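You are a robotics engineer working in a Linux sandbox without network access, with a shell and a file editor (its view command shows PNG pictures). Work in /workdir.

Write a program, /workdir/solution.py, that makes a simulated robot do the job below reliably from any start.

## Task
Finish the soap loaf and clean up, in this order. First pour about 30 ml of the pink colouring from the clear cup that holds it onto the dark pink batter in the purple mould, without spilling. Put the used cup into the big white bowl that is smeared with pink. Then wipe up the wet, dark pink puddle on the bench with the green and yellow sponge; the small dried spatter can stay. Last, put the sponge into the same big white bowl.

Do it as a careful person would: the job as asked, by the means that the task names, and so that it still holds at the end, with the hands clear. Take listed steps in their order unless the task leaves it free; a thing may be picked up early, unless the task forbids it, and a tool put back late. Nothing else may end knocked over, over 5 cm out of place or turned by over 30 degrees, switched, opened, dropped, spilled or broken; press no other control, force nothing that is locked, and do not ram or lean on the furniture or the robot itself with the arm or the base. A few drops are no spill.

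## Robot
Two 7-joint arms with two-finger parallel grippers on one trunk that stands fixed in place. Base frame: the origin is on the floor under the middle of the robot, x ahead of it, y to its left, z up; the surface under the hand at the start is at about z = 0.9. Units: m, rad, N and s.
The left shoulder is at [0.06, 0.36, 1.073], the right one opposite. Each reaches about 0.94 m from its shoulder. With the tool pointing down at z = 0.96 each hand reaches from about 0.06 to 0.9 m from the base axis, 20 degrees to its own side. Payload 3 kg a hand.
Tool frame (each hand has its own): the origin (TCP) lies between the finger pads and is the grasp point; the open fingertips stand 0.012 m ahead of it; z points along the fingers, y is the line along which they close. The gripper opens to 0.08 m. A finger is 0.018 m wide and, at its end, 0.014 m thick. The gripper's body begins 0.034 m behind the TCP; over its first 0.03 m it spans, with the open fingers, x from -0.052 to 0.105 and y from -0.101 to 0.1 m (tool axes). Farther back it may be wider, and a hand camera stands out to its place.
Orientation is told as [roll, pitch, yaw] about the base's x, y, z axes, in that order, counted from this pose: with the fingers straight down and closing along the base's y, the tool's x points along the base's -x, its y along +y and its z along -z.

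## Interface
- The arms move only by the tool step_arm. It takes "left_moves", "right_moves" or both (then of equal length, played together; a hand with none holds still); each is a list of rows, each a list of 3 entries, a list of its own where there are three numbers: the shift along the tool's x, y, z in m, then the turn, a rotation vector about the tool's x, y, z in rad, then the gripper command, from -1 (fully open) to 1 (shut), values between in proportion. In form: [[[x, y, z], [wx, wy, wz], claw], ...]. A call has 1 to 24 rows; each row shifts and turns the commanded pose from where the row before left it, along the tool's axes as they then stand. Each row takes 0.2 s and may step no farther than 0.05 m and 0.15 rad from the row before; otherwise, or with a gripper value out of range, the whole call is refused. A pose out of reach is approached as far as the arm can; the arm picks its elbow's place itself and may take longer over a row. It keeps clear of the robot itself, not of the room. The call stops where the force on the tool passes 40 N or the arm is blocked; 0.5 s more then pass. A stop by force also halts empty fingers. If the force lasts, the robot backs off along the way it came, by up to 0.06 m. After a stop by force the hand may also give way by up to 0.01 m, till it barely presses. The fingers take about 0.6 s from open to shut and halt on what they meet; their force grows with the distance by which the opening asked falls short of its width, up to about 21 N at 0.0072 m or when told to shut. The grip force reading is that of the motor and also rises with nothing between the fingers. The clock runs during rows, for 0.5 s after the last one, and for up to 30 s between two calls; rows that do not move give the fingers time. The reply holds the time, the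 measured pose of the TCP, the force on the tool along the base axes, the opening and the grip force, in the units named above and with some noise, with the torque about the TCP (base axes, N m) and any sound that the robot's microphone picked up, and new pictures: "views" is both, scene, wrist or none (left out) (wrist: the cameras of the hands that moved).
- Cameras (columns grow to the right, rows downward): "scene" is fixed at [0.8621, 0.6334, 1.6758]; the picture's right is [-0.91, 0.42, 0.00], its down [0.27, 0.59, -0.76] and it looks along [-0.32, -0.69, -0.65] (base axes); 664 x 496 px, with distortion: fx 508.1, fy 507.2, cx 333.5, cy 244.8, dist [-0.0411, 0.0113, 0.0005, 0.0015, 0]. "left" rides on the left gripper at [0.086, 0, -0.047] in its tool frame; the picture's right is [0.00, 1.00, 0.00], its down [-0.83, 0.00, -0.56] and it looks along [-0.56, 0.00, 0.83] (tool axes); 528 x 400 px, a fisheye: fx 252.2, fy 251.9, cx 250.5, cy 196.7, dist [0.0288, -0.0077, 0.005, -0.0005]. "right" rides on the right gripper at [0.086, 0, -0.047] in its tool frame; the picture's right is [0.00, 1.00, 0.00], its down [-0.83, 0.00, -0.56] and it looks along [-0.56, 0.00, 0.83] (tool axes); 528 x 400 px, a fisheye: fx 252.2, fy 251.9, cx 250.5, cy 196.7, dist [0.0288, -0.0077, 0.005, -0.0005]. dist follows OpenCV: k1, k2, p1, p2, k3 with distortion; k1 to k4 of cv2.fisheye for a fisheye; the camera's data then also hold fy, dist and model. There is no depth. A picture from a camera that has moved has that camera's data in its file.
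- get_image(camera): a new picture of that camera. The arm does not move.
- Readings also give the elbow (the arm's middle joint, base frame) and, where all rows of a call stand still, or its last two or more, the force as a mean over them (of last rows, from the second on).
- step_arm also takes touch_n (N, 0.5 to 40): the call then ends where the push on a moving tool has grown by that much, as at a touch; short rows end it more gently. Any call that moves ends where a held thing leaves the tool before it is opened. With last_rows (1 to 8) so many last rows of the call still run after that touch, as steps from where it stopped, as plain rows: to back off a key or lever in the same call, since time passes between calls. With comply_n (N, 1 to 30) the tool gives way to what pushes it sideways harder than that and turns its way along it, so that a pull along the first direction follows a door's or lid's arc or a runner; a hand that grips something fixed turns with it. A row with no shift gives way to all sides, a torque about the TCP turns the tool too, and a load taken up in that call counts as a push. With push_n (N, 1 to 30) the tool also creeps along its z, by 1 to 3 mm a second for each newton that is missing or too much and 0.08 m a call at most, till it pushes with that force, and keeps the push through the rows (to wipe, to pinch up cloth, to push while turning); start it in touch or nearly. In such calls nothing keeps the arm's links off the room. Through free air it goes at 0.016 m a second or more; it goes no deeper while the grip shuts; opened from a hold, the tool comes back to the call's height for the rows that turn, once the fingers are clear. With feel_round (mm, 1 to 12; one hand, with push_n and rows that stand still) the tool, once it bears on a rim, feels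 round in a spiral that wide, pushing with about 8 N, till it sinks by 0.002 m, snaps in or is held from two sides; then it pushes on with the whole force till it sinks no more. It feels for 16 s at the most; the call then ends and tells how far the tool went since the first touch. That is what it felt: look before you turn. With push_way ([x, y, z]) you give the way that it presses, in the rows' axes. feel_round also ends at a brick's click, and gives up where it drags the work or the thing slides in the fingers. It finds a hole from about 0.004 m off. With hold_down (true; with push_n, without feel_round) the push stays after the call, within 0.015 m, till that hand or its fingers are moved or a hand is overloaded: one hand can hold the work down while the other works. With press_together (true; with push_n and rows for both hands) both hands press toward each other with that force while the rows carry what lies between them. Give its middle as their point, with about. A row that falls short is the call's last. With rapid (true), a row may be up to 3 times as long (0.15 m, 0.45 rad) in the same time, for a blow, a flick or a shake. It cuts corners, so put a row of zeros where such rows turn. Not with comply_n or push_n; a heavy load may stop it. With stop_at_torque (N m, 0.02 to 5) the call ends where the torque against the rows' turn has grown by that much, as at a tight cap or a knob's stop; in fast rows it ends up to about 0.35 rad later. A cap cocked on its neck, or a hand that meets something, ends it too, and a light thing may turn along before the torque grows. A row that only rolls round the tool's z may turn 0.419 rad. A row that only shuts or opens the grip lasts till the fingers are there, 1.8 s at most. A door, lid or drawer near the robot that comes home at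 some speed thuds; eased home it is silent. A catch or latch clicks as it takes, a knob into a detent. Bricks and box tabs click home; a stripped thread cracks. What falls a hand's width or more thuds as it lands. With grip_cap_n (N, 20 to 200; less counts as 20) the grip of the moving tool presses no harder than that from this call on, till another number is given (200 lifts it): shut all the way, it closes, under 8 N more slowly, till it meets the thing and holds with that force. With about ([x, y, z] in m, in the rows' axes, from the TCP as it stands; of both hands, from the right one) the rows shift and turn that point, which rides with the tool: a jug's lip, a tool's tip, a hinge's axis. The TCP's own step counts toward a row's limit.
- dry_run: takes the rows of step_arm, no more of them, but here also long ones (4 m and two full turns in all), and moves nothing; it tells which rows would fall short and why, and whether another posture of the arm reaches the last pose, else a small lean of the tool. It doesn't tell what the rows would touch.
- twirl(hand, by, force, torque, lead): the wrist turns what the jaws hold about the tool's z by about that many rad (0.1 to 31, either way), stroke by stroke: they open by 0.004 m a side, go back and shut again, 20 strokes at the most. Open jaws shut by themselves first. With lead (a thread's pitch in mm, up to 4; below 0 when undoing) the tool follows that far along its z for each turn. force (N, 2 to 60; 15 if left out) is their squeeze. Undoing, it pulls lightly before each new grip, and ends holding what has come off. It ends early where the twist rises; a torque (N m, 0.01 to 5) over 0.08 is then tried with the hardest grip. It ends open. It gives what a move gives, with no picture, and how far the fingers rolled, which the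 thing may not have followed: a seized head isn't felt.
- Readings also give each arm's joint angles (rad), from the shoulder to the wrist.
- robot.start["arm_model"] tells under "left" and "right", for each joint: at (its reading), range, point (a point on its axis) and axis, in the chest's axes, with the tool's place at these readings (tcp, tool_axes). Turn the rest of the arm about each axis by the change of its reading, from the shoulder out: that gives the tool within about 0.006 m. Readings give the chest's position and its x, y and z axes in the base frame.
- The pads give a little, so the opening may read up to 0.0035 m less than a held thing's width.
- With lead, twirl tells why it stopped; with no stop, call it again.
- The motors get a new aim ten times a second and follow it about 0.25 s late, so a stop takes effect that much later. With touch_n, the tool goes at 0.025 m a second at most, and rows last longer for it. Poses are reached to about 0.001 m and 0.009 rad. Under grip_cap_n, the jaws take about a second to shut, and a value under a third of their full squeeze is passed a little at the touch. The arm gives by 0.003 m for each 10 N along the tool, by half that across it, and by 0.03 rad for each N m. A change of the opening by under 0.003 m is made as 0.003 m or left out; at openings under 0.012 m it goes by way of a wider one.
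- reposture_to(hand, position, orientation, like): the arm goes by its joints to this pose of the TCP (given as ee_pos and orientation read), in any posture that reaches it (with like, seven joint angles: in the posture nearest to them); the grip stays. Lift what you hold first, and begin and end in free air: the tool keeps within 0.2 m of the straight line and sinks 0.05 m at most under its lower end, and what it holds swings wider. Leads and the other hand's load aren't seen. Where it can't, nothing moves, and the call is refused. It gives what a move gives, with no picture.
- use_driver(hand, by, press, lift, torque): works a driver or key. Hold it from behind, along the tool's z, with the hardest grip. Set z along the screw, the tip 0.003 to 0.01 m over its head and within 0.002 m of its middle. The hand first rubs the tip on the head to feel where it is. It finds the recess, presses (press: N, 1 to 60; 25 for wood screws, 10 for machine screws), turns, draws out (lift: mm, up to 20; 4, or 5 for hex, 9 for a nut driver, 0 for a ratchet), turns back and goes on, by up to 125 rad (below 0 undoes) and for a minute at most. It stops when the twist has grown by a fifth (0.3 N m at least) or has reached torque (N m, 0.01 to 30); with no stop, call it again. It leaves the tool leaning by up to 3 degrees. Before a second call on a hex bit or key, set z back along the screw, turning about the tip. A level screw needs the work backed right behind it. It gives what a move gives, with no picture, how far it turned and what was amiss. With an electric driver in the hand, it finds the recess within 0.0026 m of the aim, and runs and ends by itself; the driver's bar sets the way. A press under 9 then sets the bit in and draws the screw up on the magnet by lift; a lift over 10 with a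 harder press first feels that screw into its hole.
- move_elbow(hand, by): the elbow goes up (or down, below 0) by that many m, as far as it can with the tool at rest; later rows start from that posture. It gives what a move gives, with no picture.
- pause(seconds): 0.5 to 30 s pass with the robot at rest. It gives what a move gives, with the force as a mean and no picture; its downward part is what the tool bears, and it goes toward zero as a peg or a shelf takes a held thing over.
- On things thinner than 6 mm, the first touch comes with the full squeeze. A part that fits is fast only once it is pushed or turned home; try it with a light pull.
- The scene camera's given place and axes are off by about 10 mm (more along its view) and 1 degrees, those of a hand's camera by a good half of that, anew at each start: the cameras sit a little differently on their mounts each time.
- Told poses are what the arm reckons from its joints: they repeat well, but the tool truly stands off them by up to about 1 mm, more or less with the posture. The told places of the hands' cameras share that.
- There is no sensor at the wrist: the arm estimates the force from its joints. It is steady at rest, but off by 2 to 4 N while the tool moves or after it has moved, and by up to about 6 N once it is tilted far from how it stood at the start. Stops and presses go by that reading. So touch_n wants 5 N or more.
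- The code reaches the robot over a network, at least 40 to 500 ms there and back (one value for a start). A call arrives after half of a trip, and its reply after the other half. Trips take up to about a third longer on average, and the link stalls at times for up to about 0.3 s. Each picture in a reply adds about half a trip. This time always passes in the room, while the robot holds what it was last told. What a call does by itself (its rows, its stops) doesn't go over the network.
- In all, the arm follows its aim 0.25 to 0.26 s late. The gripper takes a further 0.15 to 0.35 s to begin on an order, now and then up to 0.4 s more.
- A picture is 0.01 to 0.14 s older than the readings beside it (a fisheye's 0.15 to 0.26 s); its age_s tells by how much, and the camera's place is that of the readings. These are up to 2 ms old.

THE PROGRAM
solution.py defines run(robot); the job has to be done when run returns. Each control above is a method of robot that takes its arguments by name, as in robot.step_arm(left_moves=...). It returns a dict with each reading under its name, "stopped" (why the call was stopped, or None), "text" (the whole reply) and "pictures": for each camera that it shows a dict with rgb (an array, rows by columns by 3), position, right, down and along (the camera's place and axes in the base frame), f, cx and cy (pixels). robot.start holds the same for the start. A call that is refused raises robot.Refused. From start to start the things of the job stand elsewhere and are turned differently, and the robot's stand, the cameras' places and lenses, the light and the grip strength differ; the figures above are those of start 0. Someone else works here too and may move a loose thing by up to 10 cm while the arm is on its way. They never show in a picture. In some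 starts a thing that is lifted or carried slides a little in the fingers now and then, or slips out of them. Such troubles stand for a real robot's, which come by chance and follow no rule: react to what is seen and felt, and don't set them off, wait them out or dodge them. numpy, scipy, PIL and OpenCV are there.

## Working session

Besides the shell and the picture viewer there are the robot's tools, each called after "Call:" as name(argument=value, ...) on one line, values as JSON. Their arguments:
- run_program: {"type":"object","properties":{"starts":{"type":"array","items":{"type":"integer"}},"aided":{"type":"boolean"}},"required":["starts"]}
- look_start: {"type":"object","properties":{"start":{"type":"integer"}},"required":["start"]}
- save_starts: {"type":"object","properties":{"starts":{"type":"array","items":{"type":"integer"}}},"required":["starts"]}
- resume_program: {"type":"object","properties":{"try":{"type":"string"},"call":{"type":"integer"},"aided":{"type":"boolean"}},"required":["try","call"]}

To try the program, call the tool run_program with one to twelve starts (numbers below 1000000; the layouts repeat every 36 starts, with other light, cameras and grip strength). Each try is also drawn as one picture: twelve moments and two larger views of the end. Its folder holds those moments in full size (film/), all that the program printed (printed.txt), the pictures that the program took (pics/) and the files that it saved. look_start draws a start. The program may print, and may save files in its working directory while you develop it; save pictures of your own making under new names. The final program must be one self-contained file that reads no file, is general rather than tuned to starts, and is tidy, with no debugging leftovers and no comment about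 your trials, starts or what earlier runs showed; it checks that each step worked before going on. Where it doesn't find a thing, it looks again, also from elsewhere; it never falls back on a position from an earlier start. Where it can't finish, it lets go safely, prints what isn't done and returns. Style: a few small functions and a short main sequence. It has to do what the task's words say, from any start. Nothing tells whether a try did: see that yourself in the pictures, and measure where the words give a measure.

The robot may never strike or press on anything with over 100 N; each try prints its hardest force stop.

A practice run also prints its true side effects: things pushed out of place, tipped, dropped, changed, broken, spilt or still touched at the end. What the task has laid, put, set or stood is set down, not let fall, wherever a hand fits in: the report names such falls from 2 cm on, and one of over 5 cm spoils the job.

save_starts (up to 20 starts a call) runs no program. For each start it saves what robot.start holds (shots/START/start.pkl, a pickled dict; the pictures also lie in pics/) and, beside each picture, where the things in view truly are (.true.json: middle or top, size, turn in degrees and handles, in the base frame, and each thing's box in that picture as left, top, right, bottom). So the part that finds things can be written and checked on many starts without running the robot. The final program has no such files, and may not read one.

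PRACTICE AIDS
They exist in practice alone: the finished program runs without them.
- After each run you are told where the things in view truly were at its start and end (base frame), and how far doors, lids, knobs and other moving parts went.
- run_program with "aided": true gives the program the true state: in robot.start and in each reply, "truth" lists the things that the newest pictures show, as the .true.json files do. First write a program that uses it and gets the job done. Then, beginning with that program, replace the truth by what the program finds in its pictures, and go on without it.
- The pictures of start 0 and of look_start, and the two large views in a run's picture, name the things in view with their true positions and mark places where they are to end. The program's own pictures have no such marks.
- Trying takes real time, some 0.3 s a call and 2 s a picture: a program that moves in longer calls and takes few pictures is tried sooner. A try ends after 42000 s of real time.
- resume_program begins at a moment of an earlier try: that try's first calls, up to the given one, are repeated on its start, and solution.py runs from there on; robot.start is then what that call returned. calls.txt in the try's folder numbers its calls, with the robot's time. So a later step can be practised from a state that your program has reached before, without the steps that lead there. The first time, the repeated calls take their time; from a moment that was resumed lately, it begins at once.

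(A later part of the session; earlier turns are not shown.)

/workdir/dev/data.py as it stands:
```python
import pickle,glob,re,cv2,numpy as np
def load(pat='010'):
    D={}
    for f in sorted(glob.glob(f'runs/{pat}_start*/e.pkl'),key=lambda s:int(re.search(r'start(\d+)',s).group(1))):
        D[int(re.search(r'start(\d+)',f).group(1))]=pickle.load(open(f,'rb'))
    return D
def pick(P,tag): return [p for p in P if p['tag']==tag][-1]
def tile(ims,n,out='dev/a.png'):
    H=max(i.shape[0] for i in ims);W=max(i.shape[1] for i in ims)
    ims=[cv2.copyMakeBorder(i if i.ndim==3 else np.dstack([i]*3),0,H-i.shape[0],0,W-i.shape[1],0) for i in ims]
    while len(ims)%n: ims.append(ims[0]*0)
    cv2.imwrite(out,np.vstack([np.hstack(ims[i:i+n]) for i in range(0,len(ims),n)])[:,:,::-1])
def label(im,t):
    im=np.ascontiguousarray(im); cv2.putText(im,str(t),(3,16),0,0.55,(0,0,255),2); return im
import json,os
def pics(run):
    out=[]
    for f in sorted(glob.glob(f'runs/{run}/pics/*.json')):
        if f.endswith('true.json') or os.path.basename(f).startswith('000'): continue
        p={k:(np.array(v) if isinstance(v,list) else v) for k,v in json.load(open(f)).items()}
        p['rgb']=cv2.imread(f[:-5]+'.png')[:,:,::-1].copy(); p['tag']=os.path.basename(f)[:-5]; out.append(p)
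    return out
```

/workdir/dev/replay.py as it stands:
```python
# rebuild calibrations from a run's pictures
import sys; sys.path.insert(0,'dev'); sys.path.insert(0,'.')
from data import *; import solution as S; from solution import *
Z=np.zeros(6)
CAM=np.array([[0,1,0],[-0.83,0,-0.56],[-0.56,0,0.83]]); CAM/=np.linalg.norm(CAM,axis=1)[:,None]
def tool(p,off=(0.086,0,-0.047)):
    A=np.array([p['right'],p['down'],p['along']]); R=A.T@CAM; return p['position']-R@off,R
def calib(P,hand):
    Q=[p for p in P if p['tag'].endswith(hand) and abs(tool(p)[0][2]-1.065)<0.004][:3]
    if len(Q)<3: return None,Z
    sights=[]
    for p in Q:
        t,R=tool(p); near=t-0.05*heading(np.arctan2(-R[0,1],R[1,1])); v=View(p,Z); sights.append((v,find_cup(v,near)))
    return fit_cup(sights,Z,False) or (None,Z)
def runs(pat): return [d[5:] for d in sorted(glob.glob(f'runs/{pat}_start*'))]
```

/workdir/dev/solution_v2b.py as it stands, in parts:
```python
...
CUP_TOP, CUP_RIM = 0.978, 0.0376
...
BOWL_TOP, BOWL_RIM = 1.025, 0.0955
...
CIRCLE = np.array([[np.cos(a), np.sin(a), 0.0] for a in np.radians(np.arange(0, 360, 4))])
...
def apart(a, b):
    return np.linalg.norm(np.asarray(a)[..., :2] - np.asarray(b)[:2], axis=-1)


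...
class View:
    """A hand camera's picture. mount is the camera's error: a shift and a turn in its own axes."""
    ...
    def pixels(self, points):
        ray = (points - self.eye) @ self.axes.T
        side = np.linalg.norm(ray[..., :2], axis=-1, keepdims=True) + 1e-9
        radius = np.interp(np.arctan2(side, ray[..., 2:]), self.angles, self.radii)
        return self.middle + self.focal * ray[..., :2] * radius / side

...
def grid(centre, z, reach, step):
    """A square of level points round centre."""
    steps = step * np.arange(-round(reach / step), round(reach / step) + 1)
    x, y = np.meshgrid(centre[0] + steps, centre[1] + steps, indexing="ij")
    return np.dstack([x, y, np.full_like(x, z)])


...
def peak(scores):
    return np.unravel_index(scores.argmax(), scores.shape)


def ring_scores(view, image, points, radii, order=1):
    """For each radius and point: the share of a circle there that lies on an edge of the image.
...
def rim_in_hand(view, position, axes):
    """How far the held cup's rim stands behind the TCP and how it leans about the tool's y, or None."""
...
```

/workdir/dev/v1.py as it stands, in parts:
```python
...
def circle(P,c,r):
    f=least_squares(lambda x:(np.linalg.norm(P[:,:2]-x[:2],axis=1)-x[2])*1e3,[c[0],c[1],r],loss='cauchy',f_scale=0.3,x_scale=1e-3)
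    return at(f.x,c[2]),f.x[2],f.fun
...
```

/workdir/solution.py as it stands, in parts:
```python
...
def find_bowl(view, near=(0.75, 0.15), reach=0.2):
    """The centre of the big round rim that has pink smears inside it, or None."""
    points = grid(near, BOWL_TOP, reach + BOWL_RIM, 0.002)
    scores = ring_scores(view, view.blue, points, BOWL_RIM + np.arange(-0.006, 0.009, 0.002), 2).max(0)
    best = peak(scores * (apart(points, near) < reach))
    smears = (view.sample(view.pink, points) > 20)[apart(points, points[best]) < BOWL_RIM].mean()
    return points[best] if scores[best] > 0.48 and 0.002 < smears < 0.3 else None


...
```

```bash
cd /workdir && cat > dev/t21.py <<'EOF'
from replay import *
import sys
ims=[]
for r in runs(sys.argv[1]):
    P=pics(r); cL,mL=calib(P,'left'); line=r[9:]+':'
    for p in P:
        t,R=tool(p); hand=p['tag'].split('_')[1]; n=p['tag'][:3]
        if hand=='left' and (abs(t[2]-1.15)<0.004 or abs(t[2]-1.27)<0.01) and R[0,0]>0.5:
            v=View(p,mL); near=t+[.07,0,0] if t[2]<1.2 else np.array([.75,.15,0]); reach=0.12 if t[2]<1.2 else 0.2
            pts=grid(near,BOWL_TOP,reach+BOWL_RIM,0.002); sc=ring_scores(v,v.blue,pts,BOWL_RIM+np.arange(-0.006,0.009,0.002),2).max(0)*(apart(pts,near)<reach)
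            b=peak(sc); far=sc*(apart(pts,pts[b])>0.025)
            line+=f" {n}({sc[b]:.2f}/{far.max():.2f})"
            if sc[b]<0.56:
                im=p['rgb'].copy()
                for q in v.pixels(pts[b]+BOWL_RIM*CIRCLE)[::2]: cv2.circle(im,tuple(int(round(a)) for a in q),1,(0,255,0),-1)
                ims.append(label(im,r[9:]+' '+n))
    print(line)
tile(ims[:4],2)
EOF
python dev/t21.py '01[13]'
```

```text
40: 089(0.82/0.49) 104(0.67/0.41) 118(0.83/0.50) 170(0.59/0.40) 181(0.83/0.49)
51: 090(0.80/0.44) 104(0.59/0.39) 118(0.80/0.49) 172(0.58/0.37) 183(0.79/0.43)
301411:
34303: 089(0.80/0.48) 104(0.64/0.32) 118(0.80/0.45) 170(0.53/0.42) 181(0.76/0.41)
423016: 090(0.84/0.47) 105(0.70/0.42) 119(0.80/0.50) 171(0.59/0.40) 183(0.81/0.51)
549359: 091(0.83/0.49) 105(0.60/0.39) 120(0.81/0.47) 190(0.55/0.41) 201(0.82/0.47)
625333: 089(0.79/0.45) 104(0.70/0.40) 118(0.80/0.49) 172(0.50/0.40) 183(0.80/0.48)
734868: 093(0.75/0.52) 108(0.60/0.41) 122(0.80/0.52) 175(0.55/0.39) 186(0.77/0.42)
769233: 092(0.82/0.46) 107(0.65/0.44) 121(0.82/0.50) 173(0.58/0.41) 184(0.80/0.52)
814550: 089(0.79/0.49) 092(0.84/0.42) 096(0.78/0.49) 105(0.80/0.45) 109(0.82/0.45) 112(0.80/0.49) 121(0.81/0.43) 125(0.83/0.41) 128(0.78/0.48) 137(0.81/0.51) 141(0.83/0.41) 144(0.77/0.49)
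872865: 089(0.79/0.46) 104(0.65/0.39) 118(0.80/0.52) 172(0.57/0.38) 183(0.80/0.52)
875113: 090(0.85/0.51) 104(0.64/0.40) 118(0.81/0.51) 177(0.61/0.37) 188(0.78/0.51)
915410: 089(0.80/0.41) 093(0.82/0.40) 096(0.78/0.48) 106(0.76/0.45) 109(0.86/0.39) 123(0.61/0.36) 137(0.80/0.49) 192(0.56/0.38) 203(0.77/0.38)
938099: 089(0.77/0.45) 103(0.61/0.38)
```

View /workdir/dev/a.png

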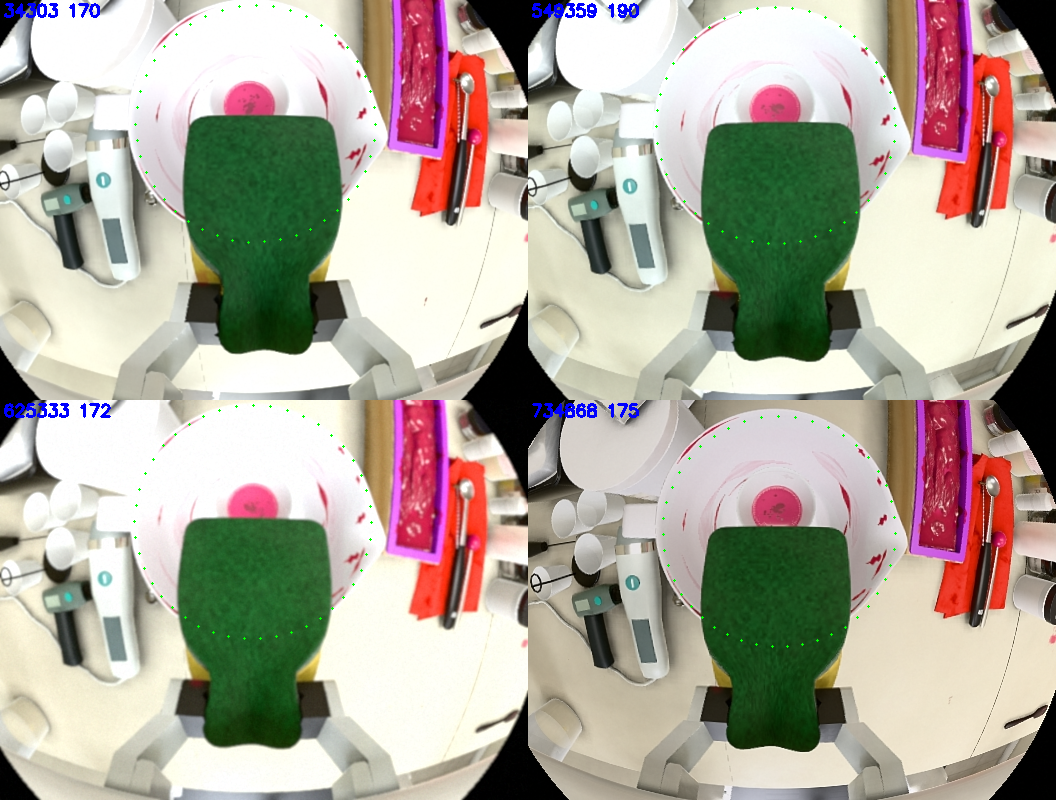

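```bash
cd /workdir && sed -i 's/scores\[best\] > 0.48 and 0.002 < smears/scores[best] > 0.42 and 0.005 < smears/' solution.py && python dev/mock.py && cp solution.py dev/solution_v3.py && python -c "
import random; random.seed(14)
print([36*random.randrange(100,27000)+l for l in (11,19,14,2,1,3,5,6,7,8,10,12)])"
```

```text
Poured 29.4 ml of 71.9 ml.
Done.
214.73999999999756 152 27
[129611, 730135, 832406, 894458, 772777, 625395, 294881, 323394, 870775, 305324, 346906, 869520]
```

Call:
run_program(starts=[129611,730135,832406,894458,772777,625395,294881,323394,870775,305324,346906,869520])

```text
start 129611: the program ran to its end; ended at 297 s after 162 calls; force stops 0; side effects: none; picture: runs/016_start129611/film.png
truly, at the start (base frame, m): colour cup middle [0.426, -0.236, 0.939], turned 1.0 degrees; purple soap mould middle [0.893, -0.117, 0.943], turned -94.0 degrees; batter bowl middle [0.797, 0.089, 0.962], turned -96.0 degrees; sponge middle [0.342, -0.114, 0.916]; jar lid middle [0.714, -0.385, 0.983], turned -90.0 degrees; jar lid middle [0.725, -0.449, 1.009], turned -90.0 degrees; bottle cap middle [0.811, -0.355, 1.057], turned 0.0 degrees; jar lid middle [0.726, -0.448, 0.973], turned 80.0 degrees
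truly, at the end (base frame, m): colour cup middle [0.825, 0.069, 0.943], turned -155.0 degrees; purple soap mould middle [0.892, -0.116, 0.943], turned -94.0 degrees; batter bowl middle [0.803, 0.087, 0.962], turned -96.0 degrees; sponge middle [0.755, 0.067, 0.952]; jar lid middle [0.888, 0.2, 1.047], turned -120.0 degrees; blender shaft middle [0.97, 0.118, 1.06], turned 168.0 degrees; blender button middle [0.738, 0.245, 0.953], slid to -0.0 (shut 0.0, open 0.002); brown measuring spoon middle [0.761, 0.2, 0.908], turned -154.0 degrees; soy wax jar middle [0.888, 0.2, 0.976], turned -120.0 degrees; steel measuring spoon middle [0.749, 0.212, 0.906], turned -167.0 degrees; stick blender middle [0.699, 0.252, 0.925], turned 79.0 degrees; recipe note middle [1.0, 0.212, 1.101], its own corners [[0.962, 0.249, 1.1], [0.954, 0.187, 1.099], [1.038, 0.175, 1.1], [1.046, 0.237, 1.1]], 100% lying open; steel swirl stick middle [1.024, 0.087, 1.004], turned 97.0 degrees; jar lid middle [1.006, 0.228, 1.092], turned -120.0 degrees; brown spatula middle [1.035, 0.099, 1.015], turned 104.0 degrees; whisk middle [1.01, 0.097, 1.019], turned 96.0 degrees
truly, parts that move: scoop release wire turns from 0 (shut) to 2 (open) degrees: -0 at the start, -0 to -0 on the way, -0 at the end; mister head slides from 0 (shut) to 7 (open) mm: -0 at the start, -0 to -0 on the way, -0 at the end; pump head slides from 0 (shut) to 7 (open) mm: -0 at the start, -0 to -0 on the way, -0 at the end; blender button slides from 0 (shut) to 2 (open) mm: -0 at the start, -0 to -0 on the way, -0 at the end; thermometer button slides from 0 (shut) to 2 (open) mm: -0 at the start, -0 to -0 on the way, -0 at the end
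The cup has slid in the fingers by -1 mm and -0.11 rad.
Poured 44.1 ml of 73.1 ml.
Done.

start 730135: the program ran to its end; ended at 297 s after 164 calls; force stops 1, the hardest at 40 N; side effects: none; picture: runs/016_start730135/film.png
truly, at the start (base frame, m): colour cup middle [0.545, -0.282, 0.939], turned 25.0 degrees; purple soap mould middle [0.842, -0.017, 0.943], turned -94.0 degrees; batter bowl middle [0.747, 0.189, 0.962], turned -96.0 degrees; sponge middle [0.28, 0.045, 0.916]; bottle cap middle [0.761, -0.255, 1.057], turned 0.0 degrees; jar lid middle [0.675, -0.349, 1.009], turned -90.0 degrees; jar lid middle [0.664, -0.285, 0.983], turned -90.0 degrees; gold mica jar middle [0.675, -0.349, 0.995], turned -90.0 degrees; jar lid middle [0.676, -0.348, 0.973], turned 80.0 degrees; jar lid middle [0.838, 0.3, 1.047], turned -120.0 degrees; blender button middle [0.688, 0.345, 0.953], slid to -0.0 (shut 0.0, open 0.002); jar lid middle [0.731, -0.363, 0.993], turned -88.0 degrees; sugar jar middle [0.664, -0.285, 0.943], turned -90.0 degrees; lotion base bottle middle [0.761, -0.255, 0.981], turned 0.0 degrees; bottle cap middle [0.691, -0.519, 1.093], turned -60.0 degrees; jar lid middle [0.677, -0.417, 0.973], turned -125.0 degrees
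truly, at the end (base frame, m): colour cup middle [0.768, 0.164, 0.943], turned -129.0 degrees; purple soap mould middle [0.842, -0.017, 0.943], turned -94.0 degrees; batter bowl middle [0.747, 0.189, 0.962], turned -96.0 degrees; sponge middle [0.701, 0.17, 0.952]; jar lid middle [0.838, 0.3, 1.047], turned -120.0 degrees; blender shaft middle [0.92, 0.217, 1.06], turned 168.0 degrees; blender button middle [0.688, 0.345, 0.953], slid to -0.0 (shut 0.0, open 0.002); brown measuring spoon middle [0.711, 0.3, 0.908], turned -154.0 degrees; soy wax jar middle [0.838, 0.3, 0.976], turned -120.0 degrees; steel measuring spoon middle [0.699, 0.312, 0.906], turned -167.0 degrees; stick blender middle [0.649, 0.351, 0.925], turned 79.0 degrees; recipe note middle [0.95, 0.312, 1.101], its own corners [[0.912, 0.348, 1.1], [0.904, 0.287, 1.099], [0.988, 0.275, 1.1], [0.996, 0.337, 1.1]], 100% lying open; steel swirl stick middle [0.974, 0.187, 1.004], turned 97.0 degrees; jar lid middle [0.956, 0.328, 1.092], turned -120.0 degrees; brown spatula middle [0.985, 0.199, 1.015], turned 104.0 degrees; whisk middle [0.96, 0.197, 1.019], turned 96.0 degrees
truly, parts that move: blender button slides from 0 (shut) to 2 (open) mm: -0 at the start, -0 to -0 on the way, -0 at the end; mister head slides from 0 (shut) to 7 (open) mm: -0 at the start, -0 to -0 on the way, -0 at the end; scoop release wire turns from 0 (shut) to 2 (open) degrees: -0 at the start, -0 to -0 on the way, -0 at the end; pump head slides from 0 (shut) to 7 (open) mm: -0 at the start, -0 to -0 on the way, -0 at the end; thermometer button slides from 0 (shut) to 2 (open) mm: -0 at the start, -0 to -0 on the way, -0 at the end
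Poured 28.8 ml of 72.9 ml.
Done.

start 832406: the program ran to its end; ended at 261 s after 151 calls; force stops 0; side effects: none; picture: runs/016_start832406/film.png
truly, at the start (base frame, m): colour cup middle [0.357, -0.262, 0.939], turned -17.0 degrees; purple soap mould middle [0.843, -0.117, 0.943], turned -94.0 degrees; batter bowl middle [0.747, 0.089, 0.962], turned -96.0 degrees; sponge middle [0.325, -0.123, 0.916]; bottle cap middle [0.761, -0.355, 1.057], turned 0.0 degrees; jar lid middle [0.664, -0.385, 0.983], turned -90.0 degrees; jar lid middle [0.675, -0.449, 1.009], turned -90.0 degrees; gold mica jar middle [0.675, -0.449, 0.995], turned -90.0 degrees; jar lid middle [0.676, -0.448, 0.973], turned 80.0 degrees; sugar jar middle [0.664, -0.385, 0.943], turned -90.0 degrees; jar lid middle [0.731, -0.463, 0.993], turned -88.0 degrees; bottle cap middle [0.691, -0.619, 1.093], turned -60.0 degrees; lotion base bottle middle [0.761, -0.355, 0.981], turned 0.0 degrees; jar lid middle [0.677, -0.517, 0.973], turned -125.0 degrees; jar lid middle [0.73, -0.407, 0.951], turned -162.0 degrees; jar lid middle [0.841, -0.437, 1.06], turned -90.0 degrees
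truly, at the end (base frame, m): colour cup middle [0.766, 0.071, 0.943], turned -168.0 degrees; purple soap mould middle [0.842, -0.116, 0.943], turned -94.0 degrees; batter bowl middle [0.747, 0.089, 0.962], turned -96.0 degrees; sponge middle [0.7, 0.07, 0.952]; jar lid middle [0.838, 0.2, 1.047], turned -120.0 degrees; blender shaft middle [0.92, 0.118, 1.06], turned 168.0 degrees; blender button middle [0.688, 0.245, 0.953], slid to -0.0 (shut 0.0, open 0.002); brown measuring spoon middle [0.711, 0.2, 0.908], turned -154.0 degrees; soy wax jar middle [0.838, 0.2, 0.976], turned -120.0 degrees; steel measuring spoon middle [0.699, 0.212, 0.906], turned -167.0 degrees; stick blender middle [0.649, 0.252, 0.925], turned 79.0 degrees; steel swirl stick middle [0.974, 0.087, 1.004], turned 97.0 degrees; jar lid middle [0.956, 0.228, 1.092], turned -120.0 degrees; brown spatula middle [0.985, 0.099, 1.015], turned 104.0 degrees; whisk middle [0.96, 0.097, 1.019], turned 96.0 degrees; wooden mould box middle [0.842, -0.116, 0.938], turned -94.0 degrees
truly, parts that move: scoop release wire turns from 0 (shut) to 2 (open) degrees: -0 at the start, -0 to -0 on the way, -0 at the end; mister head slides from 0 (shut) to 7 (open) mm: -0 at the start, -0 to -0 on the way, -0 at the end; pump head slides from 0 (shut) to 7 (open) mm: -0 at the start, -0 to -0 on the way, -0 at the end; blender button slides from 0 (shut) to 2 (open) mm: -0 at the start, -0 to -0 on the way, -0 at the end; thermometer button slides from 0 (shut) to 2 (open) mm: -0 at the start, -0 to -0 on the way, -0 at the end
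Poured 30.5 ml of 73.6 ml.
Done.

start 894458: the program ran to its end; ended at 386 s after 208 calls; force stops 0; side effects: none; picture: runs/016_start894458/film.png
truly, at the start (base frame, m): colour cup middle [0.5, 0.011, 0.939], turned 113.0 degrees; purple soap mould middle [0.842, -0.117, 0.943], turned -94.0 degrees; batter bowl middle [0.747, 0.089, 0.962], turned -96.0 degrees; sponge middle [0.281, 0.02, 0.916]; bottle cap middle [0.761, -0.355, 1.057], turned 0.0 degrees; jar lid middle [0.664, -0.385, 0.983], turned -90.0 degrees; jar lid middle [0.675, -0.449, 1.009], turned -90.0 degrees; gold mica jar middle [0.675, -0.449, 0.995], turned -90.0 degrees; lotion base bottle middle [0.761, -0.355, 0.981], turned 0.0 degrees; mister head middle [0.823, -0.346, 1.006], slid to -0.0 (shut 0.0, open 0.007); jar lid middle [0.841, -0.437, 1.06], turned -90.0 degrees; jar lid middle [0.676, -0.448, 0.973], turned 80.0 degrees; jar lid middle [0.731, -0.463, 0.993], turned -88.0 degrees; sugar jar middle [0.664, -0.385, 0.943], turned -90.0 degrees; copper mica jar middle [0.841, -0.437, 1.043], turned -90.0 degrees; jar lid middle [0.73, -0.407, 0.951], turned -162.0 degrees
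truly, at the end (base frame, m): colour cup middle [0.77, 0.072, 0.943], turned -41.0 degrees; purple soap mould middle [0.842, -0.117, 0.943], turned -94.0 degrees; batter bowl middle [0.748, 0.089, 0.962], turned -97.0 degrees; sponge middle [0.702, 0.069, 0.952]; jar lid middle [0.838, 0.2, 1.047], turned -120.0 degrees; blender shaft middle [0.92, 0.117, 1.06], turned 168.0 degrees; blender button middle [0.688, 0.245, 0.953], slid to -0.0 (shut 0.0, open 0.002); brown measuring spoon middle [0.711, 0.2, 0.908], turned -154.0 degrees; soy wax jar middle [0.838, 0.2, 0.976], turned -120.0 degrees; steel measuring spoon middle [0.699, 0.212, 0.906], turned -167.0 degrees; stick blender middle [0.649, 0.251, 0.925], turned 79.0 degrees; recipe note middle [0.95, 0.212, 1.101], its own corners [[0.912, 0.248, 1.1], [0.904, 0.187, 1.099], [0.988, 0.175, 1.1], [0.996, 0.237, 1.1]], 100% lying open; steel swirl stick middle [0.974, 0.087, 1.004], turned 97.0 degrees; jar lid middle [0.956, 0.228, 1.092], turned -120.0 degrees; brown spatula middle [0.985, 0.099, 1.015], turned 104.0 degrees; whisk middle [0.96, 0.097, 1.019], turned 96.0 degrees
truly, parts that move: mister head slides from 0 (shut) to 7 (open) mm: -0 at the start, -0 to -0 on the way, -0 at the end; scoop release wire turns from 0 (shut) to 2 (open) degrees: -0 at the start, -0 to -0 on the way, -0 at the end; blender button slides from 0 (shut) to 2 (open) mm: -0 at the start, -0 to -0 on the way, -0 at the end; thermometer button slides from 0 (shut) to 2 (open) mm: -0 at the start, -0 to -0 on the way, -0 at the end; pump head slides from 0 (shut) to 7 (open) mm: -0 at the start, -0 to -0 on the way, -0 at the end
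The cup has slid in the fingers by 1 mm and -0.04 rad.
The cup has slid in the fingers by 2 mm and 0.07 rad.
Poured 35.4 ml of 73.2 ml.
put_sponge_away: the left arm did not arrive: stopped in row 3 (left hand): the held thing left the tool; the commanded pose is now the measured one
put_sponge_away: the left arm did not arrive: stopped in row 6 (left hand): the held thing left the tool; the commanded pose is now the measured one
Done.

start 772777: the program ran to its end; ended at 301 s after 151 calls; force stops 0; side effects: none; picture: runs/016_start772777/film.png
truly, at the start (base frame, m): colour cup middle [0.549, -0.168, 0.939], turned -45.0 degrees; purple soap mould middle [0.893, -0.067, 0.943], turned -94.0 degrees; batter bowl middle [0.797, 0.139, 0.962], turned -96.0 degrees; sponge middle [0.326, 0.021, 0.916]; blender button middle [0.738, 0.295, 0.953], slid to -0.0 (shut 0.0, open 0.002); stick blender middle [0.699, 0.302, 0.925], turned 79.0 degrees; steel measuring spoon middle [0.749, 0.262, 0.906], turned -167.0 degrees; brown measuring spoon middle [0.761, 0.25, 0.908], turned -154.0 degrees; infrared thermometer middle [0.66, 0.39, 0.916], turned -78.0 degrees; jar lid middle [0.888, 0.25, 1.047], turned -120.0 degrees
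truly, at the end (base frame, m): colour cup middle [0.827, 0.122, 0.943], turned 161.0 degrees; purple soap mould middle [0.892, -0.066, 0.943], turned -94.0 degrees; batter bowl middle [0.805, 0.139, 0.962], turned -96.0 degrees; sponge middle [0.757, 0.124, 0.952]; jar lid middle [0.888, 0.25, 1.047], turned -120.0 degrees; blender shaft middle [0.97, 0.168, 1.06], turned 168.0 degrees; blender button middle [0.738, 0.295, 0.953], slid to -0.0 (shut 0.0, open 0.002); brown measuring spoon middle [0.761, 0.25, 0.908], turned -154.0 degrees; soy wax jar middle [0.888, 0.25, 0.976], turned -120.0 degrees; steel measuring spoon middle [0.749, 0.262, 0.906], turned -167.0 degrees; stick blender middle [0.699, 0.302, 0.925], turned 79.0 degrees; recipe note middle [1.0, 0.262, 1.101], its own corners [[0.962, 0.299, 1.1], [0.954, 0.237, 1.099], [1.038, 0.225, 1.1], [1.046, 0.287, 1.1]], 100% lying open; steel swirl stick middle [1.024, 0.137, 1.004], turned 97.0 degrees; jar lid middle [1.006, 0.278, 1.092], turned -120.0 degrees; brown spatula middle [1.035, 0.149, 1.015], turned 104.0 degrees; whisk middle [1.01, 0.147, 1.019], turned 96.0 degrees
truly, parts that move: blender button slides from 0 (shut) to 2 (open) mm: -0 at the start, -0 to -0 on the way, -0 at the end; mister head slides from 0 (shut) to 7 (open) mm: -0 at the start, -0 to -0 on the way, -0 at the end; scoop release wire turns from 0 (shut) to 2 (open) degrees: -0 at the start, -0 to -0 on the way, -0 at the end; pump head slides from 0 (shut) to 7 (open) mm: -0 at the start, -0 to -0 on the way, -0 at the end; thermometer button slides from 0 (shut) to 2 (open) mm: -0 at the start, -0 to -0 on the way, -0 at the end
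Poured 30.2 ml of 73.6 ml.
Done.

start 625395: the program ran to its end; ended at 313 s after 151 calls; force stops 0; side effects: none; picture: runs/016_start625395/film.png
truly, at the start (base frame, m): colour cup middle [0.447, -0.286, 0.939], turned -67.0 degrees; purple soap mould middle [0.893, -0.067, 0.943], turned -94.0 degrees; batter bowl middle [0.797, 0.139, 0.962], turned -96.0 degrees; sponge middle [0.36, -0.077, 0.916]; bottle cap middle [0.811, -0.305, 1.057], turned 0.0 degrees; jar lid middle [0.714, -0.335, 0.983], turned -90.0 degrees; jar lid middle [0.725, -0.399, 1.009], turned -90.0 degrees; gold mica jar middle [0.725, -0.399, 0.995], turned -90.0 degrees; jar lid middle [0.726, -0.398, 0.973], turned 80.0 degrees; sugar jar middle [0.714, -0.335, 0.943], turned -90.0 degrees; jar lid middle [0.781, -0.413, 0.993], turned -88.0 degrees; blender button middle [0.738, 0.295, 0.953], slid to -0.0 (shut 0.0, open 0.002); jar lid middle [0.888, 0.25, 1.047], turned -120.0 degrees; lotion base bottle middle [0.811, -0.305, 0.981], turned 0.0 degrees; jar lid middle [0.78, -0.357, 0.951], turned -162.0 degrees; jar lid middle [0.727, -0.467, 0.973], turned -125.0 degrees
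truly, at the end (base frame, m): colour cup middle [0.817, 0.119, 0.943], turned 139.0 degrees; purple soap mould middle [0.893, -0.066, 0.943], turned -94.0 degrees; batter bowl middle [0.797, 0.139, 0.962], turned -96.0 degrees; sponge middle [0.751, 0.119, 0.952]; jar lid middle [0.888, 0.25, 1.047], turned -120.0 degrees; blender shaft middle [0.97, 0.168, 1.06], turned 168.0 degrees; blender button middle [0.738, 0.295, 0.953], slid to -0.0 (shut 0.0, open 0.002); brown measuring spoon middle [0.761, 0.25, 0.908], turned -154.0 degrees; soy wax jar middle [0.888, 0.25, 0.976], turned -120.0 degrees; steel measuring spoon middle [0.749, 0.262, 0.906], turned -167.0 degrees; stick blender middle [0.699, 0.302, 0.925], turned 79.0 degrees; recipe note middle [1.0, 0.262, 1.101], its own corners [[0.962, 0.299, 1.1], [0.954, 0.237, 1.099], [1.038, 0.225, 1.1], [1.046, 0.287, 1.1]], 100% lying open; steel swirl stick middle [1.024, 0.137, 1.004], turned 97.0 degrees; jar lid middle [1.006, 0.278, 1.092], turned -120.0 degrees; brown spatula middle [1.035, 0.149, 1.015], turned 104.0 degrees; wooden mould box middle [0.893, -0.066, 0.938], turned -94.0 degrees
truly, parts that move: blender button slides from 0 (shut) to 2 (open) mm: -0 at the start, -0 to -0 on the way, -0 at the end; mister head slides from 0 (shut) to 7 (open) mm: -0 at the start, -0 to -0 on the way, -0 at the end; scoop release wire turns from 0 (shut) to 2 (open) degrees: -0 at the start, -0 to -0 on the way, -0 at the end; pump head slides from 0 (shut) to 7 (open) mm: -0 at the start, -0 to -0 on the way, -0 at the end; thermometer button slides from 0 (shut) to 2 (open) mm: -0 at the start, -0 to -0 on the way, -0 at the end
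Poured 32.0 ml of 72.6 ml.
Done.

start 294881: the program ran to its end; ended at 294 s after 167 calls; force stops 0; side effects: none; picture: runs/016_start294881/film.png
truly, at the start (base frame, m): colour cup middle [0.55, -0.196, 0.939], turned -73.0 degrees; purple soap mould middle [0.892, -0.067, 0.943], turned -94.0 degrees; batter bowl middle [0.797, 0.139, 0.962], turned -96.0 degrees; sponge middle [0.377, 0.169, 0.916]; jar lid middle [0.714, -0.335, 0.983], turned -90.0 degrees; jar lid middle [0.725, -0.399, 1.009], turned -90.0 degrees; bottle cap middle [0.811, -0.305, 1.057], turned 0.0 degrees; gold mica jar middle [0.725, -0.399, 0.995], turned -90.0 degrees; jar lid middle [0.726, -0.398, 0.973], turned 80.0 degrees; sugar jar middle [0.714, -0.335, 0.943], turned -90.0 degrees; jar lid middle [0.781, -0.413, 0.993], turned -88.0 degrees; jar lid middle [0.727, -0.467, 0.973], turned -125.0 degrees; lotion base bottle middle [0.811, -0.305, 0.981], turned 0.0 degrees; jar lid middle [0.78, -0.357, 0.951], turned -162.0 degrees; bottle cap middle [0.741, -0.569, 1.093], turned -60.0 degrees; umber oxide jar middle [0.726, -0.398, 0.938], turned 80.0 degrees
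truly, at the end (base frame, m): colour cup middle [0.819, 0.12, 0.943], turned 133.0 degrees; purple soap mould middle [0.892, -0.067, 0.943], turned -94.0 degrees; batter bowl middle [0.797, 0.138, 0.962], turned -96.0 degrees; sponge middle [0.751, 0.119, 0.952]; jar lid middle [0.888, 0.25, 1.047], turned -120.0 degrees; blender shaft middle [0.97, 0.167, 1.06], turned 168.0 degrees; blender button middle [0.738, 0.295, 0.953], slid to -0.0 (shut 0.0, open 0.002); brown measuring spoon middle [0.761, 0.25, 0.908], turned -154.0 degrees; soy wax jar middle [0.888, 0.25, 0.976], turned -120.0 degrees; steel measuring spoon middle [0.749, 0.262, 0.906], turned -167.0 degrees; stick blender middle [0.699, 0.301, 0.925], turned 79.0 degrees; recipe note middle [1.0, 0.262, 1.101], its own corners [[0.962, 0.298, 1.1], [0.954, 0.237, 1.099], [1.038, 0.225, 1.1], [1.046, 0.287, 1.1]], 100% lying open; steel swirl stick middle [1.024, 0.137, 1.004], turned 97.0 degrees; jar lid middle [1.006, 0.278, 1.092], turned -120.0 degrees; brown spatula middle [1.035, 0.149, 1.015], turned 104.0 degrees; whisk middle [1.01, 0.147, 1.019], turned 96.0 degrees
truly, parts that move: mister head slides from 0 (shut) to 7 (open) mm: -0 at the start, -0 to -0 on the way, -0 at the end; scoop release wire turns from 0 (shut) to 2 (open) degrees: -0 at the start, -0 to -0 on the way, -0 at the end; pump head slides from 0 (shut) to 7 (open) mm: -0 at the start, -0 to -0 on the way, -0 at the end; blender button slides from 0 (shut) to 2 (open) mm: -0 at the start, -0 to -0 on the way, -0 at the end; thermometer button slides from 0 (shut) to 2 (open) mm: -0 at the start, -0 to -0 on the way, -0 at the end
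Poured 29.8 ml of 73.1 ml.
wipe_puddle: the left arm did not arrive: stopped in row 4 (left hand): the held thing left the tool; the commanded pose is now the measured one
Done.

start 323394: the program ran to its end; ended at 289 s after 163 calls; force stops 0; side effects: none; picture: runs/016_start323394/film.png
truly, at the start (base frame, m): colour cup middle [0.462, -0.138, 0.939], turned -111.0 degrees; purple soap mould middle [0.843, -0.017, 0.943], turned -94.0 degrees; batter bowl middle [0.747, 0.189, 0.962], turned -96.0 degrees; sponge middle [0.389, 0.107, 0.916]; bottle cap middle [0.761, -0.255, 1.057], turned 0.0 degrees; jar lid middle [0.675, -0.349, 1.009], turned -90.0 degrees; jar lid middle [0.664, -0.285, 0.983], turned -90.0 degrees; gold mica jar middle [0.675, -0.349, 0.995], turned -90.0 degrees; jar lid middle [0.676, -0.348, 0.973], turned 80.0 degrees; jar lid middle [0.731, -0.363, 0.993], turned -88.0 degrees; jar lid middle [0.841, -0.337, 1.06], turned -90.0 degrees; bottle cap middle [0.691, -0.519, 1.093], turned -60.0 degrees; copper mica jar middle [0.841, -0.337, 1.043], turned -90.0 degrees; lotion base bottle middle [0.761, -0.255, 0.981], turned 0.0 degrees; bottle cap middle [0.868, -0.395, 1.096], turned -102.0 degrees; jar lid middle [0.677, -0.417, 0.973], turned -125.0 degrees
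truly, at the end (base frame, m): colour cup middle [0.767, 0.171, 0.943], turned 95.0 degrees; purple soap mould middle [0.843, -0.016, 0.943], turned -94.0 degrees; batter bowl middle [0.747, 0.188, 0.962], turned -96.0 degrees; sponge middle [0.7, 0.171, 0.952]; jar lid middle [0.838, 0.3, 1.047], turned -120.0 degrees; blender shaft middle [0.92, 0.218, 1.06], turned 168.0 degrees; blender button middle [0.688, 0.345, 0.953], slid to -0.0 (shut 0.0, open 0.002); brown measuring spoon middle [0.711, 0.3, 0.908], turned -154.0 degrees; soy wax jar middle [0.838, 0.3, 0.976], turned -120.0 degrees; steel measuring spoon middle [0.699, 0.312, 0.906], turned -167.0 degrees; stick blender middle [0.649, 0.352, 0.925], turned 79.0 degrees; recipe note middle [0.95, 0.312, 1.101], its own corners [[0.912, 0.349, 1.1], [0.904, 0.287, 1.099], [0.988, 0.275, 1.1], [0.996, 0.337, 1.1]], 100% lying open; steel swirl stick middle [0.974, 0.187, 1.004], turned 97.0 degrees; jar lid middle [0.956, 0.328, 1.092], turned -120.0 degrees; brown spatula middle [0.985, 0.199, 1.015], turned 104.0 degrees; whisk middle [0.96, 0.197, 1.019], turned 96.0 degrees
truly, parts that move: mister head slides from 0 (shut) to 7 (open) mm: -0 at the start, -0 to -0 on the way, -0 at the end; scoop release wire turns from 0 (shut) to 2 (open) degrees: -0 at the start, -0 to -0 on the way, -0 at the end; pump head slides from 0 (shut) to 7 (open) mm: -0 at the start, -0 to -0 on the way, -0 at the end; thermometer button slides from 0 (shut) to 2 (open) mm: -0 at the start, -0 to -0 on the way, -0 at the end; blender button slides from 0 (shut) to 2 (open) mm: -0 at the start, -0 to -0 on the way, -0 at the end
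The cup has slid in the fingers by -3 mm and -0.04 rad.
Poured 34.7 ml of 73.5 ml.
Done.

start 870775: the program ran to its end; ended at 289 s after 155 calls; force stops 0; side effects: none; picture: runs/016_start870775/film.png
truly, at the start (base frame, m): colour cup middle [0.52, -0.351, 0.939], turned -143.0 degrees; purple soap mould middle [0.893, -0.067, 0.943], turned -94.0 degrees; batter bowl middle [0.797, 0.139, 0.962], turned -96.0 degrees; sponge middle [0.45, 0.246, 0.916]; bottle cap middle [0.811, -0.305, 1.057], turned 0.0 degrees; jar lid middle [0.714, -0.335, 0.983], turned -90.0 degrees; jar lid middle [0.725, -0.399, 1.009], turned -90.0 degrees; gold mica jar middle [0.725, -0.399, 0.995], turned -90.0 degrees; lotion base bottle middle [0.811, -0.305, 0.981], turned 0.0 degrees; jar lid middle [0.726, -0.398, 0.973], turned 80.0 degrees; sugar jar middle [0.714, -0.335, 0.943], turned -90.0 degrees; mister head middle [0.873, -0.296, 1.006], slid to -0.0 (shut 0.0, open 0.007); jar lid middle [0.781, -0.413, 0.993], turned -88.0 degrees; jar lid middle [0.891, -0.387, 1.06], turned -90.0 degrees; jar lid middle [0.78, -0.357, 0.951], turned -162.0 degrees; batter scoop middle [0.778, -0.199, 0.914], turned -1.0 degrees
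truly, at the end (base frame, m): colour cup middle [0.818, 0.114, 0.943], turned 64.0 degrees; purple soap mould middle [0.892, -0.066, 0.943], turned -94.0 degrees; batter bowl middle [0.797, 0.139, 0.962], turned -96.0 degrees; sponge middle [0.751, 0.123, 0.952]; jar lid middle [0.888, 0.25, 1.047], turned -120.0 degrees; blender shaft middle [0.97, 0.168, 1.06], turned 168.0 degrees; blender button middle [0.738, 0.295, 0.953], slid to -0.0 (shut 0.0, open 0.002); brown measuring spoon middle [0.761, 0.25, 0.908], turned -154.0 degrees; soy wax jar middle [0.888, 0.25, 0.976], turned -120.0 degrees; steel measuring spoon middle [0.749, 0.262, 0.906], turned -167.0 degrees; stick blender middle [0.699, 0.302, 0.925], turned 79.0 degrees; recipe note middle [1.0, 0.262, 1.101], its own corners [[0.962, 0.299, 1.1], [0.954, 0.237, 1.099], [1.038, 0.225, 1.1], [1.046, 0.287, 1.1]], 100% lying open; steel swirl stick middle [1.024, 0.137, 1.004], turned 97.0 degrees; jar lid middle [1.006, 0.278, 1.092], turned -120.0 degrees; brown spatula middle [1.035, 0.149, 1.015], turned 104.0 degrees; whisk middle [1.01, 0.147, 1.019], turned 96.0 degrees
truly, parts that move: mister head slides from 0 (shut) to 7 (open) mm: -0 at the start, -0 to -0 on the way, -0 at the end; scoop release wire turns from 0 (shut) to 2 (open) degrees: -0 at the start, -0 to -0 on the way, -0 at the end; pump head slides from 0 (shut) to 7 (open) mm: -0 at the start, -0 to -0 on the way, -0 at the end; blender button slides from 0 (shut) to 2 (open) mm: -0 at the start, -0 to -0 on the way, -0 at the end; thermometer button slides from 0 (shut) to 2 (open) mm: -0 at the start, -0 to -0 on the way, -0 at the end
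Poured 28.4 ml of 73.3 ml.
Done.

start 305324: the program ran to its end; ended at 270 s after 151 calls; force stops 0; side effects: none; picture: runs/016_start305324/film.png
truly, at the start (base frame, m): colour cup middle [0.442, -0.184, 0.939], turned -129.0 degrees; purple soap mould middle [0.892, -0.067, 0.943], turned -94.0 degrees; batter bowl middle [0.797, 0.139, 0.962], turned -96.0 degrees; sponge middle [0.473, 0.148, 0.916]; jar lid middle [0.725, -0.399, 1.009], turned -90.0 degrees; bottle cap middle [0.811, -0.305, 1.057], turned 0.0 degrees; jar lid middle [0.714, -0.335, 0.983], turned -90.0 degrees; gold mica jar middle [0.725, -0.399, 0.995], turned -90.0 degrees; jar lid middle [0.726, -0.398, 0.973], turned 80.0 degrees; bottle cap middle [0.741, -0.569, 1.093], turned -60.0 degrees; jar lid middle [0.781, -0.413, 0.993], turned -88.0 degrees; sugar jar middle [0.714, -0.335, 0.943], turned -90.0 degrees; jar lid middle [0.727, -0.467, 0.973], turned -125.0 degrees; lotion base bottle middle [0.811, -0.305, 0.981], turned 0.0 degrees; jar lid middle [0.78, -0.357, 0.951], turned -162.0 degrees; umber oxide jar middle [0.726, -0.398, 0.938], turned 80.0 degrees
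truly, at the end (base frame, m): colour cup middle [0.817, 0.12, 0.943], turned 78.0 degrees; purple soap mould middle [0.892, -0.067, 0.943], turned -94.0 degrees; batter bowl middle [0.797, 0.138, 0.962], turned -95.0 degrees; sponge middle [0.75, 0.119, 0.952]; jar lid middle [0.888, 0.25, 1.047], turned -120.0 degrees; blender shaft middle [0.97, 0.167, 1.06], turned 168.0 degrees; blender button middle [0.738, 0.295, 0.953], slid to -0.0 (shut 0.0, open 0.002); brown measuring spoon middle [0.761, 0.25, 0.908], turned -154.0 degrees; soy wax jar middle [0.888, 0.25, 0.976], turned -120.0 degrees; steel measuring spoon middle [0.749, 0.262, 0.906], turned -167.0 degrees; stick blender middle [0.699, 0.301, 0.925], turned 79.0 degrees; recipe note middle [1.0, 0.262, 1.101], its own corners [[0.962, 0.298, 1.1], [0.954, 0.237, 1.099], [1.038, 0.225, 1.1], [1.046, 0.287, 1.1]], 100% lying open; steel swirl stick middle [1.024, 0.137, 1.004], turned 97.0 degrees; jar lid middle [1.006, 0.278, 1.092], turned -120.0 degrees; brown spatula middle [1.035, 0.149, 1.015], turned 104.0 degrees; whisk middle [1.01, 0.147, 1.019], turned 96.0 degrees
truly, parts that move: mister head slides from 0 (shut) to 7 (open) mm: -0 at the start, -0 to -0 on the way, -0 at the end; scoop release wire turns from 0 (shut) to 2 (open) degrees: -0 at the start, -0 to -0 on the way, -0 at the end; pump head slides from 0 (shut) to 7 (open) mm: -0 at the start, -0 to -0 on the way, -0 at the end; blender button slides from 0 (shut) to 2 (open) mm: -0 at the start, -0 to -0 on the way, -0 at the end; thermometer button slides from 0 (shut) to 2 (open) mm: -0 at the start, -0 to -0 on the way, -0 at the end
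Poured 29.4 ml of 73.4 ml.
Done.

start 346906: the program ran to its end; ended at 250 s after 151 calls; force stops 0; side effects: none; picture: runs/016_start346906/film.png
truly, at the start (base frame, m): colour cup middle [0.381, -0.242, 0.939], turned 29.0 degrees; purple soap mould middle [0.842, -0.067, 0.943], turned -94.0 degrees; batter bowl middle [0.747, 0.139, 0.962], turned -96.0 degrees; sponge middle [0.375, 0.089, 0.916]; bottle cap middle [0.761, -0.305, 1.057], turned 0.0 degrees; jar lid middle [0.664, -0.335, 0.983], turned -90.0 degrees; jar lid middle [0.675, -0.399, 1.009], turned -90.0 degrees; gold mica jar middle [0.675, -0.399, 0.995], turned -90.0 degrees; jar lid middle [0.676, -0.398, 0.973], turned 80.0 degrees; sugar jar middle [0.664, -0.335, 0.943], turned -90.0 degrees; blender button middle [0.688, 0.295, 0.953], slid to -0.0 (shut 0.0, open 0.002); jar lid middle [0.838, 0.25, 1.047], turned -120.0 degrees; jar lid middle [0.731, -0.413, 0.993], turned -88.0 degrees; lotion base bottle middle [0.761, -0.305, 0.981], turned 0.0 degrees; jar lid middle [0.73, -0.357, 0.951], turned -162.0 degrees; bottle cap middle [0.691, -0.569, 1.093], turned -60.0 degrees
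truly, at the end (base frame, m): colour cup middle [0.763, 0.117, 0.943], turned -124.0 degrees; purple soap mould middle [0.842, -0.067, 0.943], turned -94.0 degrees; batter bowl middle [0.746, 0.138, 0.962], turned -95.0 degrees; sponge middle [0.699, 0.117, 0.953]; jar lid middle [0.838, 0.25, 1.047], turned -120.0 degrees; blender shaft middle [0.92, 0.167, 1.06], turned 168.0 degrees; blender button middle [0.688, 0.295, 0.953], slid to -0.0 (shut 0.0, open 0.002); brown measuring spoon middle [0.711, 0.25, 0.908], turned -154.0 degrees; steel measuring spoon middle [0.699, 0.262, 0.906], turned -167.0 degrees; soy wax jar middle [0.838, 0.25, 0.976], turned -120.0 degrees; stick blender middle [0.649, 0.301, 0.925], turned 79.0 degrees; recipe note middle [0.95, 0.262, 1.101], its own corners [[0.912, 0.298, 1.1], [0.904, 0.237, 1.099], [0.988, 0.225, 1.1], [0.996, 0.287, 1.1]], 100% lying open; steel swirl stick middle [0.974, 0.137, 1.004], turned 97.0 degrees; jar lid middle [0.956, 0.278, 1.092], turned -120.0 degrees; brown spatula middle [0.985, 0.149, 1.015], turned 104.0 degrees; wooden mould box middle [0.842, -0.067, 0.938], turned -94.0 degrees
truly, parts that move: blender button slides from 0 (shut) to 2 (open) mm: -0 at the start, -0 to -0 on the way, -0 at the end; mister head slides from 0 (shut) to 7 (open) mm: -0 at the start, -0 to -0 on the way, -0 at the end; scoop release wire turns from 0 (shut) to 2 (open) degrees: -0 at the start, -0 to -0 on the way, -0 at the end; pump head slides from 0 (shut) to 7 (open) mm: -0 at the start, -0 to -0 on the way, -0 at the end; thermometer button slides from 0 (shut) to 2 (open) mm: -0 at the start, -0 to -0 on the way, -0 at the end
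Poured 29.4 ml of 72.7 ml.
Done.

start 869520: the program ran to its end; ended at 337 s after 185 calls; force stops 0; side effects: none; picture: runs/016_start869520/film.png
truly, at the start (base frame, m): colour cup middle [0.358, -0.152, 0.939], turned 29.0 degrees; purple soap mould middle [0.843, -0.017, 0.943], turned -94.0 degrees; batter bowl middle [0.747, 0.189, 0.962], turned -96.0 degrees; sponge middle [0.443, 0.229, 0.916]; jar lid middle [0.838, 0.3, 1.047], turned -120.0 degrees; blender button middle [0.688, 0.345, 0.953], slid to -0.0 (shut 0.0, open 0.002); bottle cap middle [0.761, -0.255, 1.057], turned 0.0 degrees; jar lid middle [0.664, -0.285, 0.983], turned -90.0 degrees; jar lid middle [0.675, -0.349, 1.009], turned -90.0 degrees; stick blender middle [0.649, 0.352, 0.925], turned 79.0 degrees; gold mica jar middle [0.675, -0.349, 0.995], turned -90.0 degrees; thermometer button middle [0.659, 0.427, 0.932], slid to -0.0 (shut 0.0, open 0.002); blender shaft middle [0.92, 0.218, 1.06], turned 168.0 degrees; jar lid middle [0.676, -0.348, 0.973], turned 80.0 degrees; recipe note middle [0.95, 0.312, 1.101], its own corners [[0.912, 0.349, 1.1], [0.904, 0.287, 1.099], [0.988, 0.275, 1.1], [0.996, 0.337, 1.1]], 100% lying open; steel measuring spoon middle [0.699, 0.312, 0.906], turned -167.0 degrees
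truly, at the end (base frame, m): colour cup middle [0.77, 0.173, 0.943], turned -134.0 degrees; purple soap mould middle [0.843, -0.016, 0.943], turned -94.0 degrees; batter bowl middle [0.748, 0.188, 0.962], turned -96.0 degrees; sponge middle [0.701, 0.169, 0.952]; jar lid middle [0.838, 0.3, 1.047], turned -120.0 degrees; blender shaft middle [0.92, 0.218, 1.06], turned 168.0 degrees; blender button middle [0.688, 0.345, 0.953], slid to -0.0 (shut 0.0, open 0.002); brown measuring spoon middle [0.711, 0.3, 0.908], turned -154.0 degrees; soy wax jar middle [0.838, 0.3, 0.976], turned -120.0 degrees; steel measuring spoon middle [0.699, 0.312, 0.906], turned -167.0 degrees; stick blender middle [0.649, 0.352, 0.925], turned 79.0 degrees; recipe note middle [0.95, 0.312, 1.101], its own corners [[0.912, 0.349, 1.1], [0.904, 0.287, 1.099], [0.988, 0.275, 1.1], [0.996, 0.337, 1.1]], 100% lying open; steel swirl stick middle [0.974, 0.187, 1.004], turned 97.0 degrees; jar lid middle [0.956, 0.328, 1.092], turned -120.0 degrees; brown spatula middle [0.985, 0.199, 1.015], turned 104.0 degrees; whisk middle [0.96, 0.197, 1.019], turned 96.0 degrees
truly, parts that move: blender button slides from 0 (shut) to 2 (open) mm: -0 at the start, -0 to -0 on the way, -0 at the end; thermometer button slides from 0 (shut) to 2 (open) mm: -0 at the start, -0 to -0 on the way, -0 at the end; mister head slides from 0 (shut) to 7 (open) mm: -0 at the start, -0 to -0 on the way, -0 at the end; scoop release wire turns from 0 (shut) to 2 (open) degrees: -0 at the start, -0 to -0 on the way, -0 at the end; pump head slides from 0 (shut) to 7 (open) mm: -0 at the start, -0 to -0 on the way, -0 at the end
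Poured 30.2 ml of 72.7 ml.
put_sponge_away: the left arm did not arrive: stopped in row 6 (left hand): the held thing left the tool; the commanded pose is now the measured one
Done.
```

```bash
cd /workdir && cat > dev/t22.py <<'EOF'
from replay import *
import sys
ims=[]
for r in runs(sys.argv[1]):
    P=pics(r); cR,mR=calib(P,'right'); line=r[9:]
    for p in P:
        t,R=tool(p)
        if p['tag'].endswith('right') and ((t[0]>0.62 and t[2]<1.2 and R[0,2]>0.4) or t[2]<0.98):
            v=View(p,mR); s=rim_in_hand(v,t,R); line+=f" | {p['tag'][:3]} {s and (float(round(s[0]*1e3,1)),float(round(s[1]*57.3,1)))}"
            if r[9:] in sys.argv[2:]:
                im=cv2.resize(p['rgb'][90:400,100:410],None,fx=1.6,fy=1.6,interpolation=cv2.INTER_CUBIC)
                if s:
                    d,l=s; x,y=CUP_RIM*CIRCLE[:,:2].T; rim=np.stack([x*np.cos(l)-d*np.sin(l),.96*y,-x*np.sin(l)-d*np.cos(l)],-1)
                    for q in v.pixels(t+rim@R.T)[::3]: cv2.circle(im,tuple(int(round(a)) for a in (q-[100,90]+.5)*1.6-.5),1,(0,255,0),-1)
                ims.append(label(im,r[9:]+' '+p['tag']))
    print(line)
if ims: tile(ims,4)
EOF
python dev/t22.py 016 129611 894458 323394; grep -n -i "stop" runs/016_start730135/calls.txt | cut -c1-300; head -5 runs/016_start730135/calls.txt | cut -c1-300
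```

```text
129611 | 031 None | 040 (7.0, 2.6) | 045 (7.0, 2.3) | 056 (7.0, 2.6)
294881 | 030 (6.0, 1.1) | 040 (5.5, 1.7) | 045 (6.0, 1.1) | 056 (6.0, 0.9)
305324 | 031 None | 040 (7.0, 2.0) | 045 (7.0, 2.0) | 056 (7.0, 2.0)
323394 | 031 (4.5, 0.0) | 040 (5.0, 0.3) | 045 (4.5, 0.0) | 056 (5.0, 0.0)
346906 | 030 (6.0, 1.4) | 040 (6.0, 1.1) | 045 (6.0, 1.1) | 056 (6.0, 1.1)
625395 | 032 None | 042 (6.5, 2.0) | 047 (4.0, -2.6) | 058 (6.5, 2.0)
730135 | 030 (5.0, 0.3) | 040 (5.0, 0.0) | 045 (5.0, 0.0) | 056 (5.5, -0.3)
772777 | 031 None | 041 (7.0, 2.6) | 046 (7.0, 2.6) | 057 (7.0, 2.6)
832406 | 030 None | 040 (6.0, 2.3) | 045 (6.0, 2.6) | 056 (6.0, 2.3)
869520 | 030 None | 040 (4.0, 1.1) | 045 (4.0, 1.1) | 056 (4.0, 1.1)
870775 | 031 (4.5, -0.3) | 041 (4.5, 0.0) | 046 (4.5, -0.3) | 057 (4.5, -0.3)
894458 | 031 (6.5, 2.0) | 040 (7.0, 1.4) | 045 (6.5, 2.0) | 056 (6.5, 2.0)
1 2.8 s step_arm
2 4.5 s step_arm
3 5.6 s pause
4 5.8 s get_image
5 7.8 s step_arm
```

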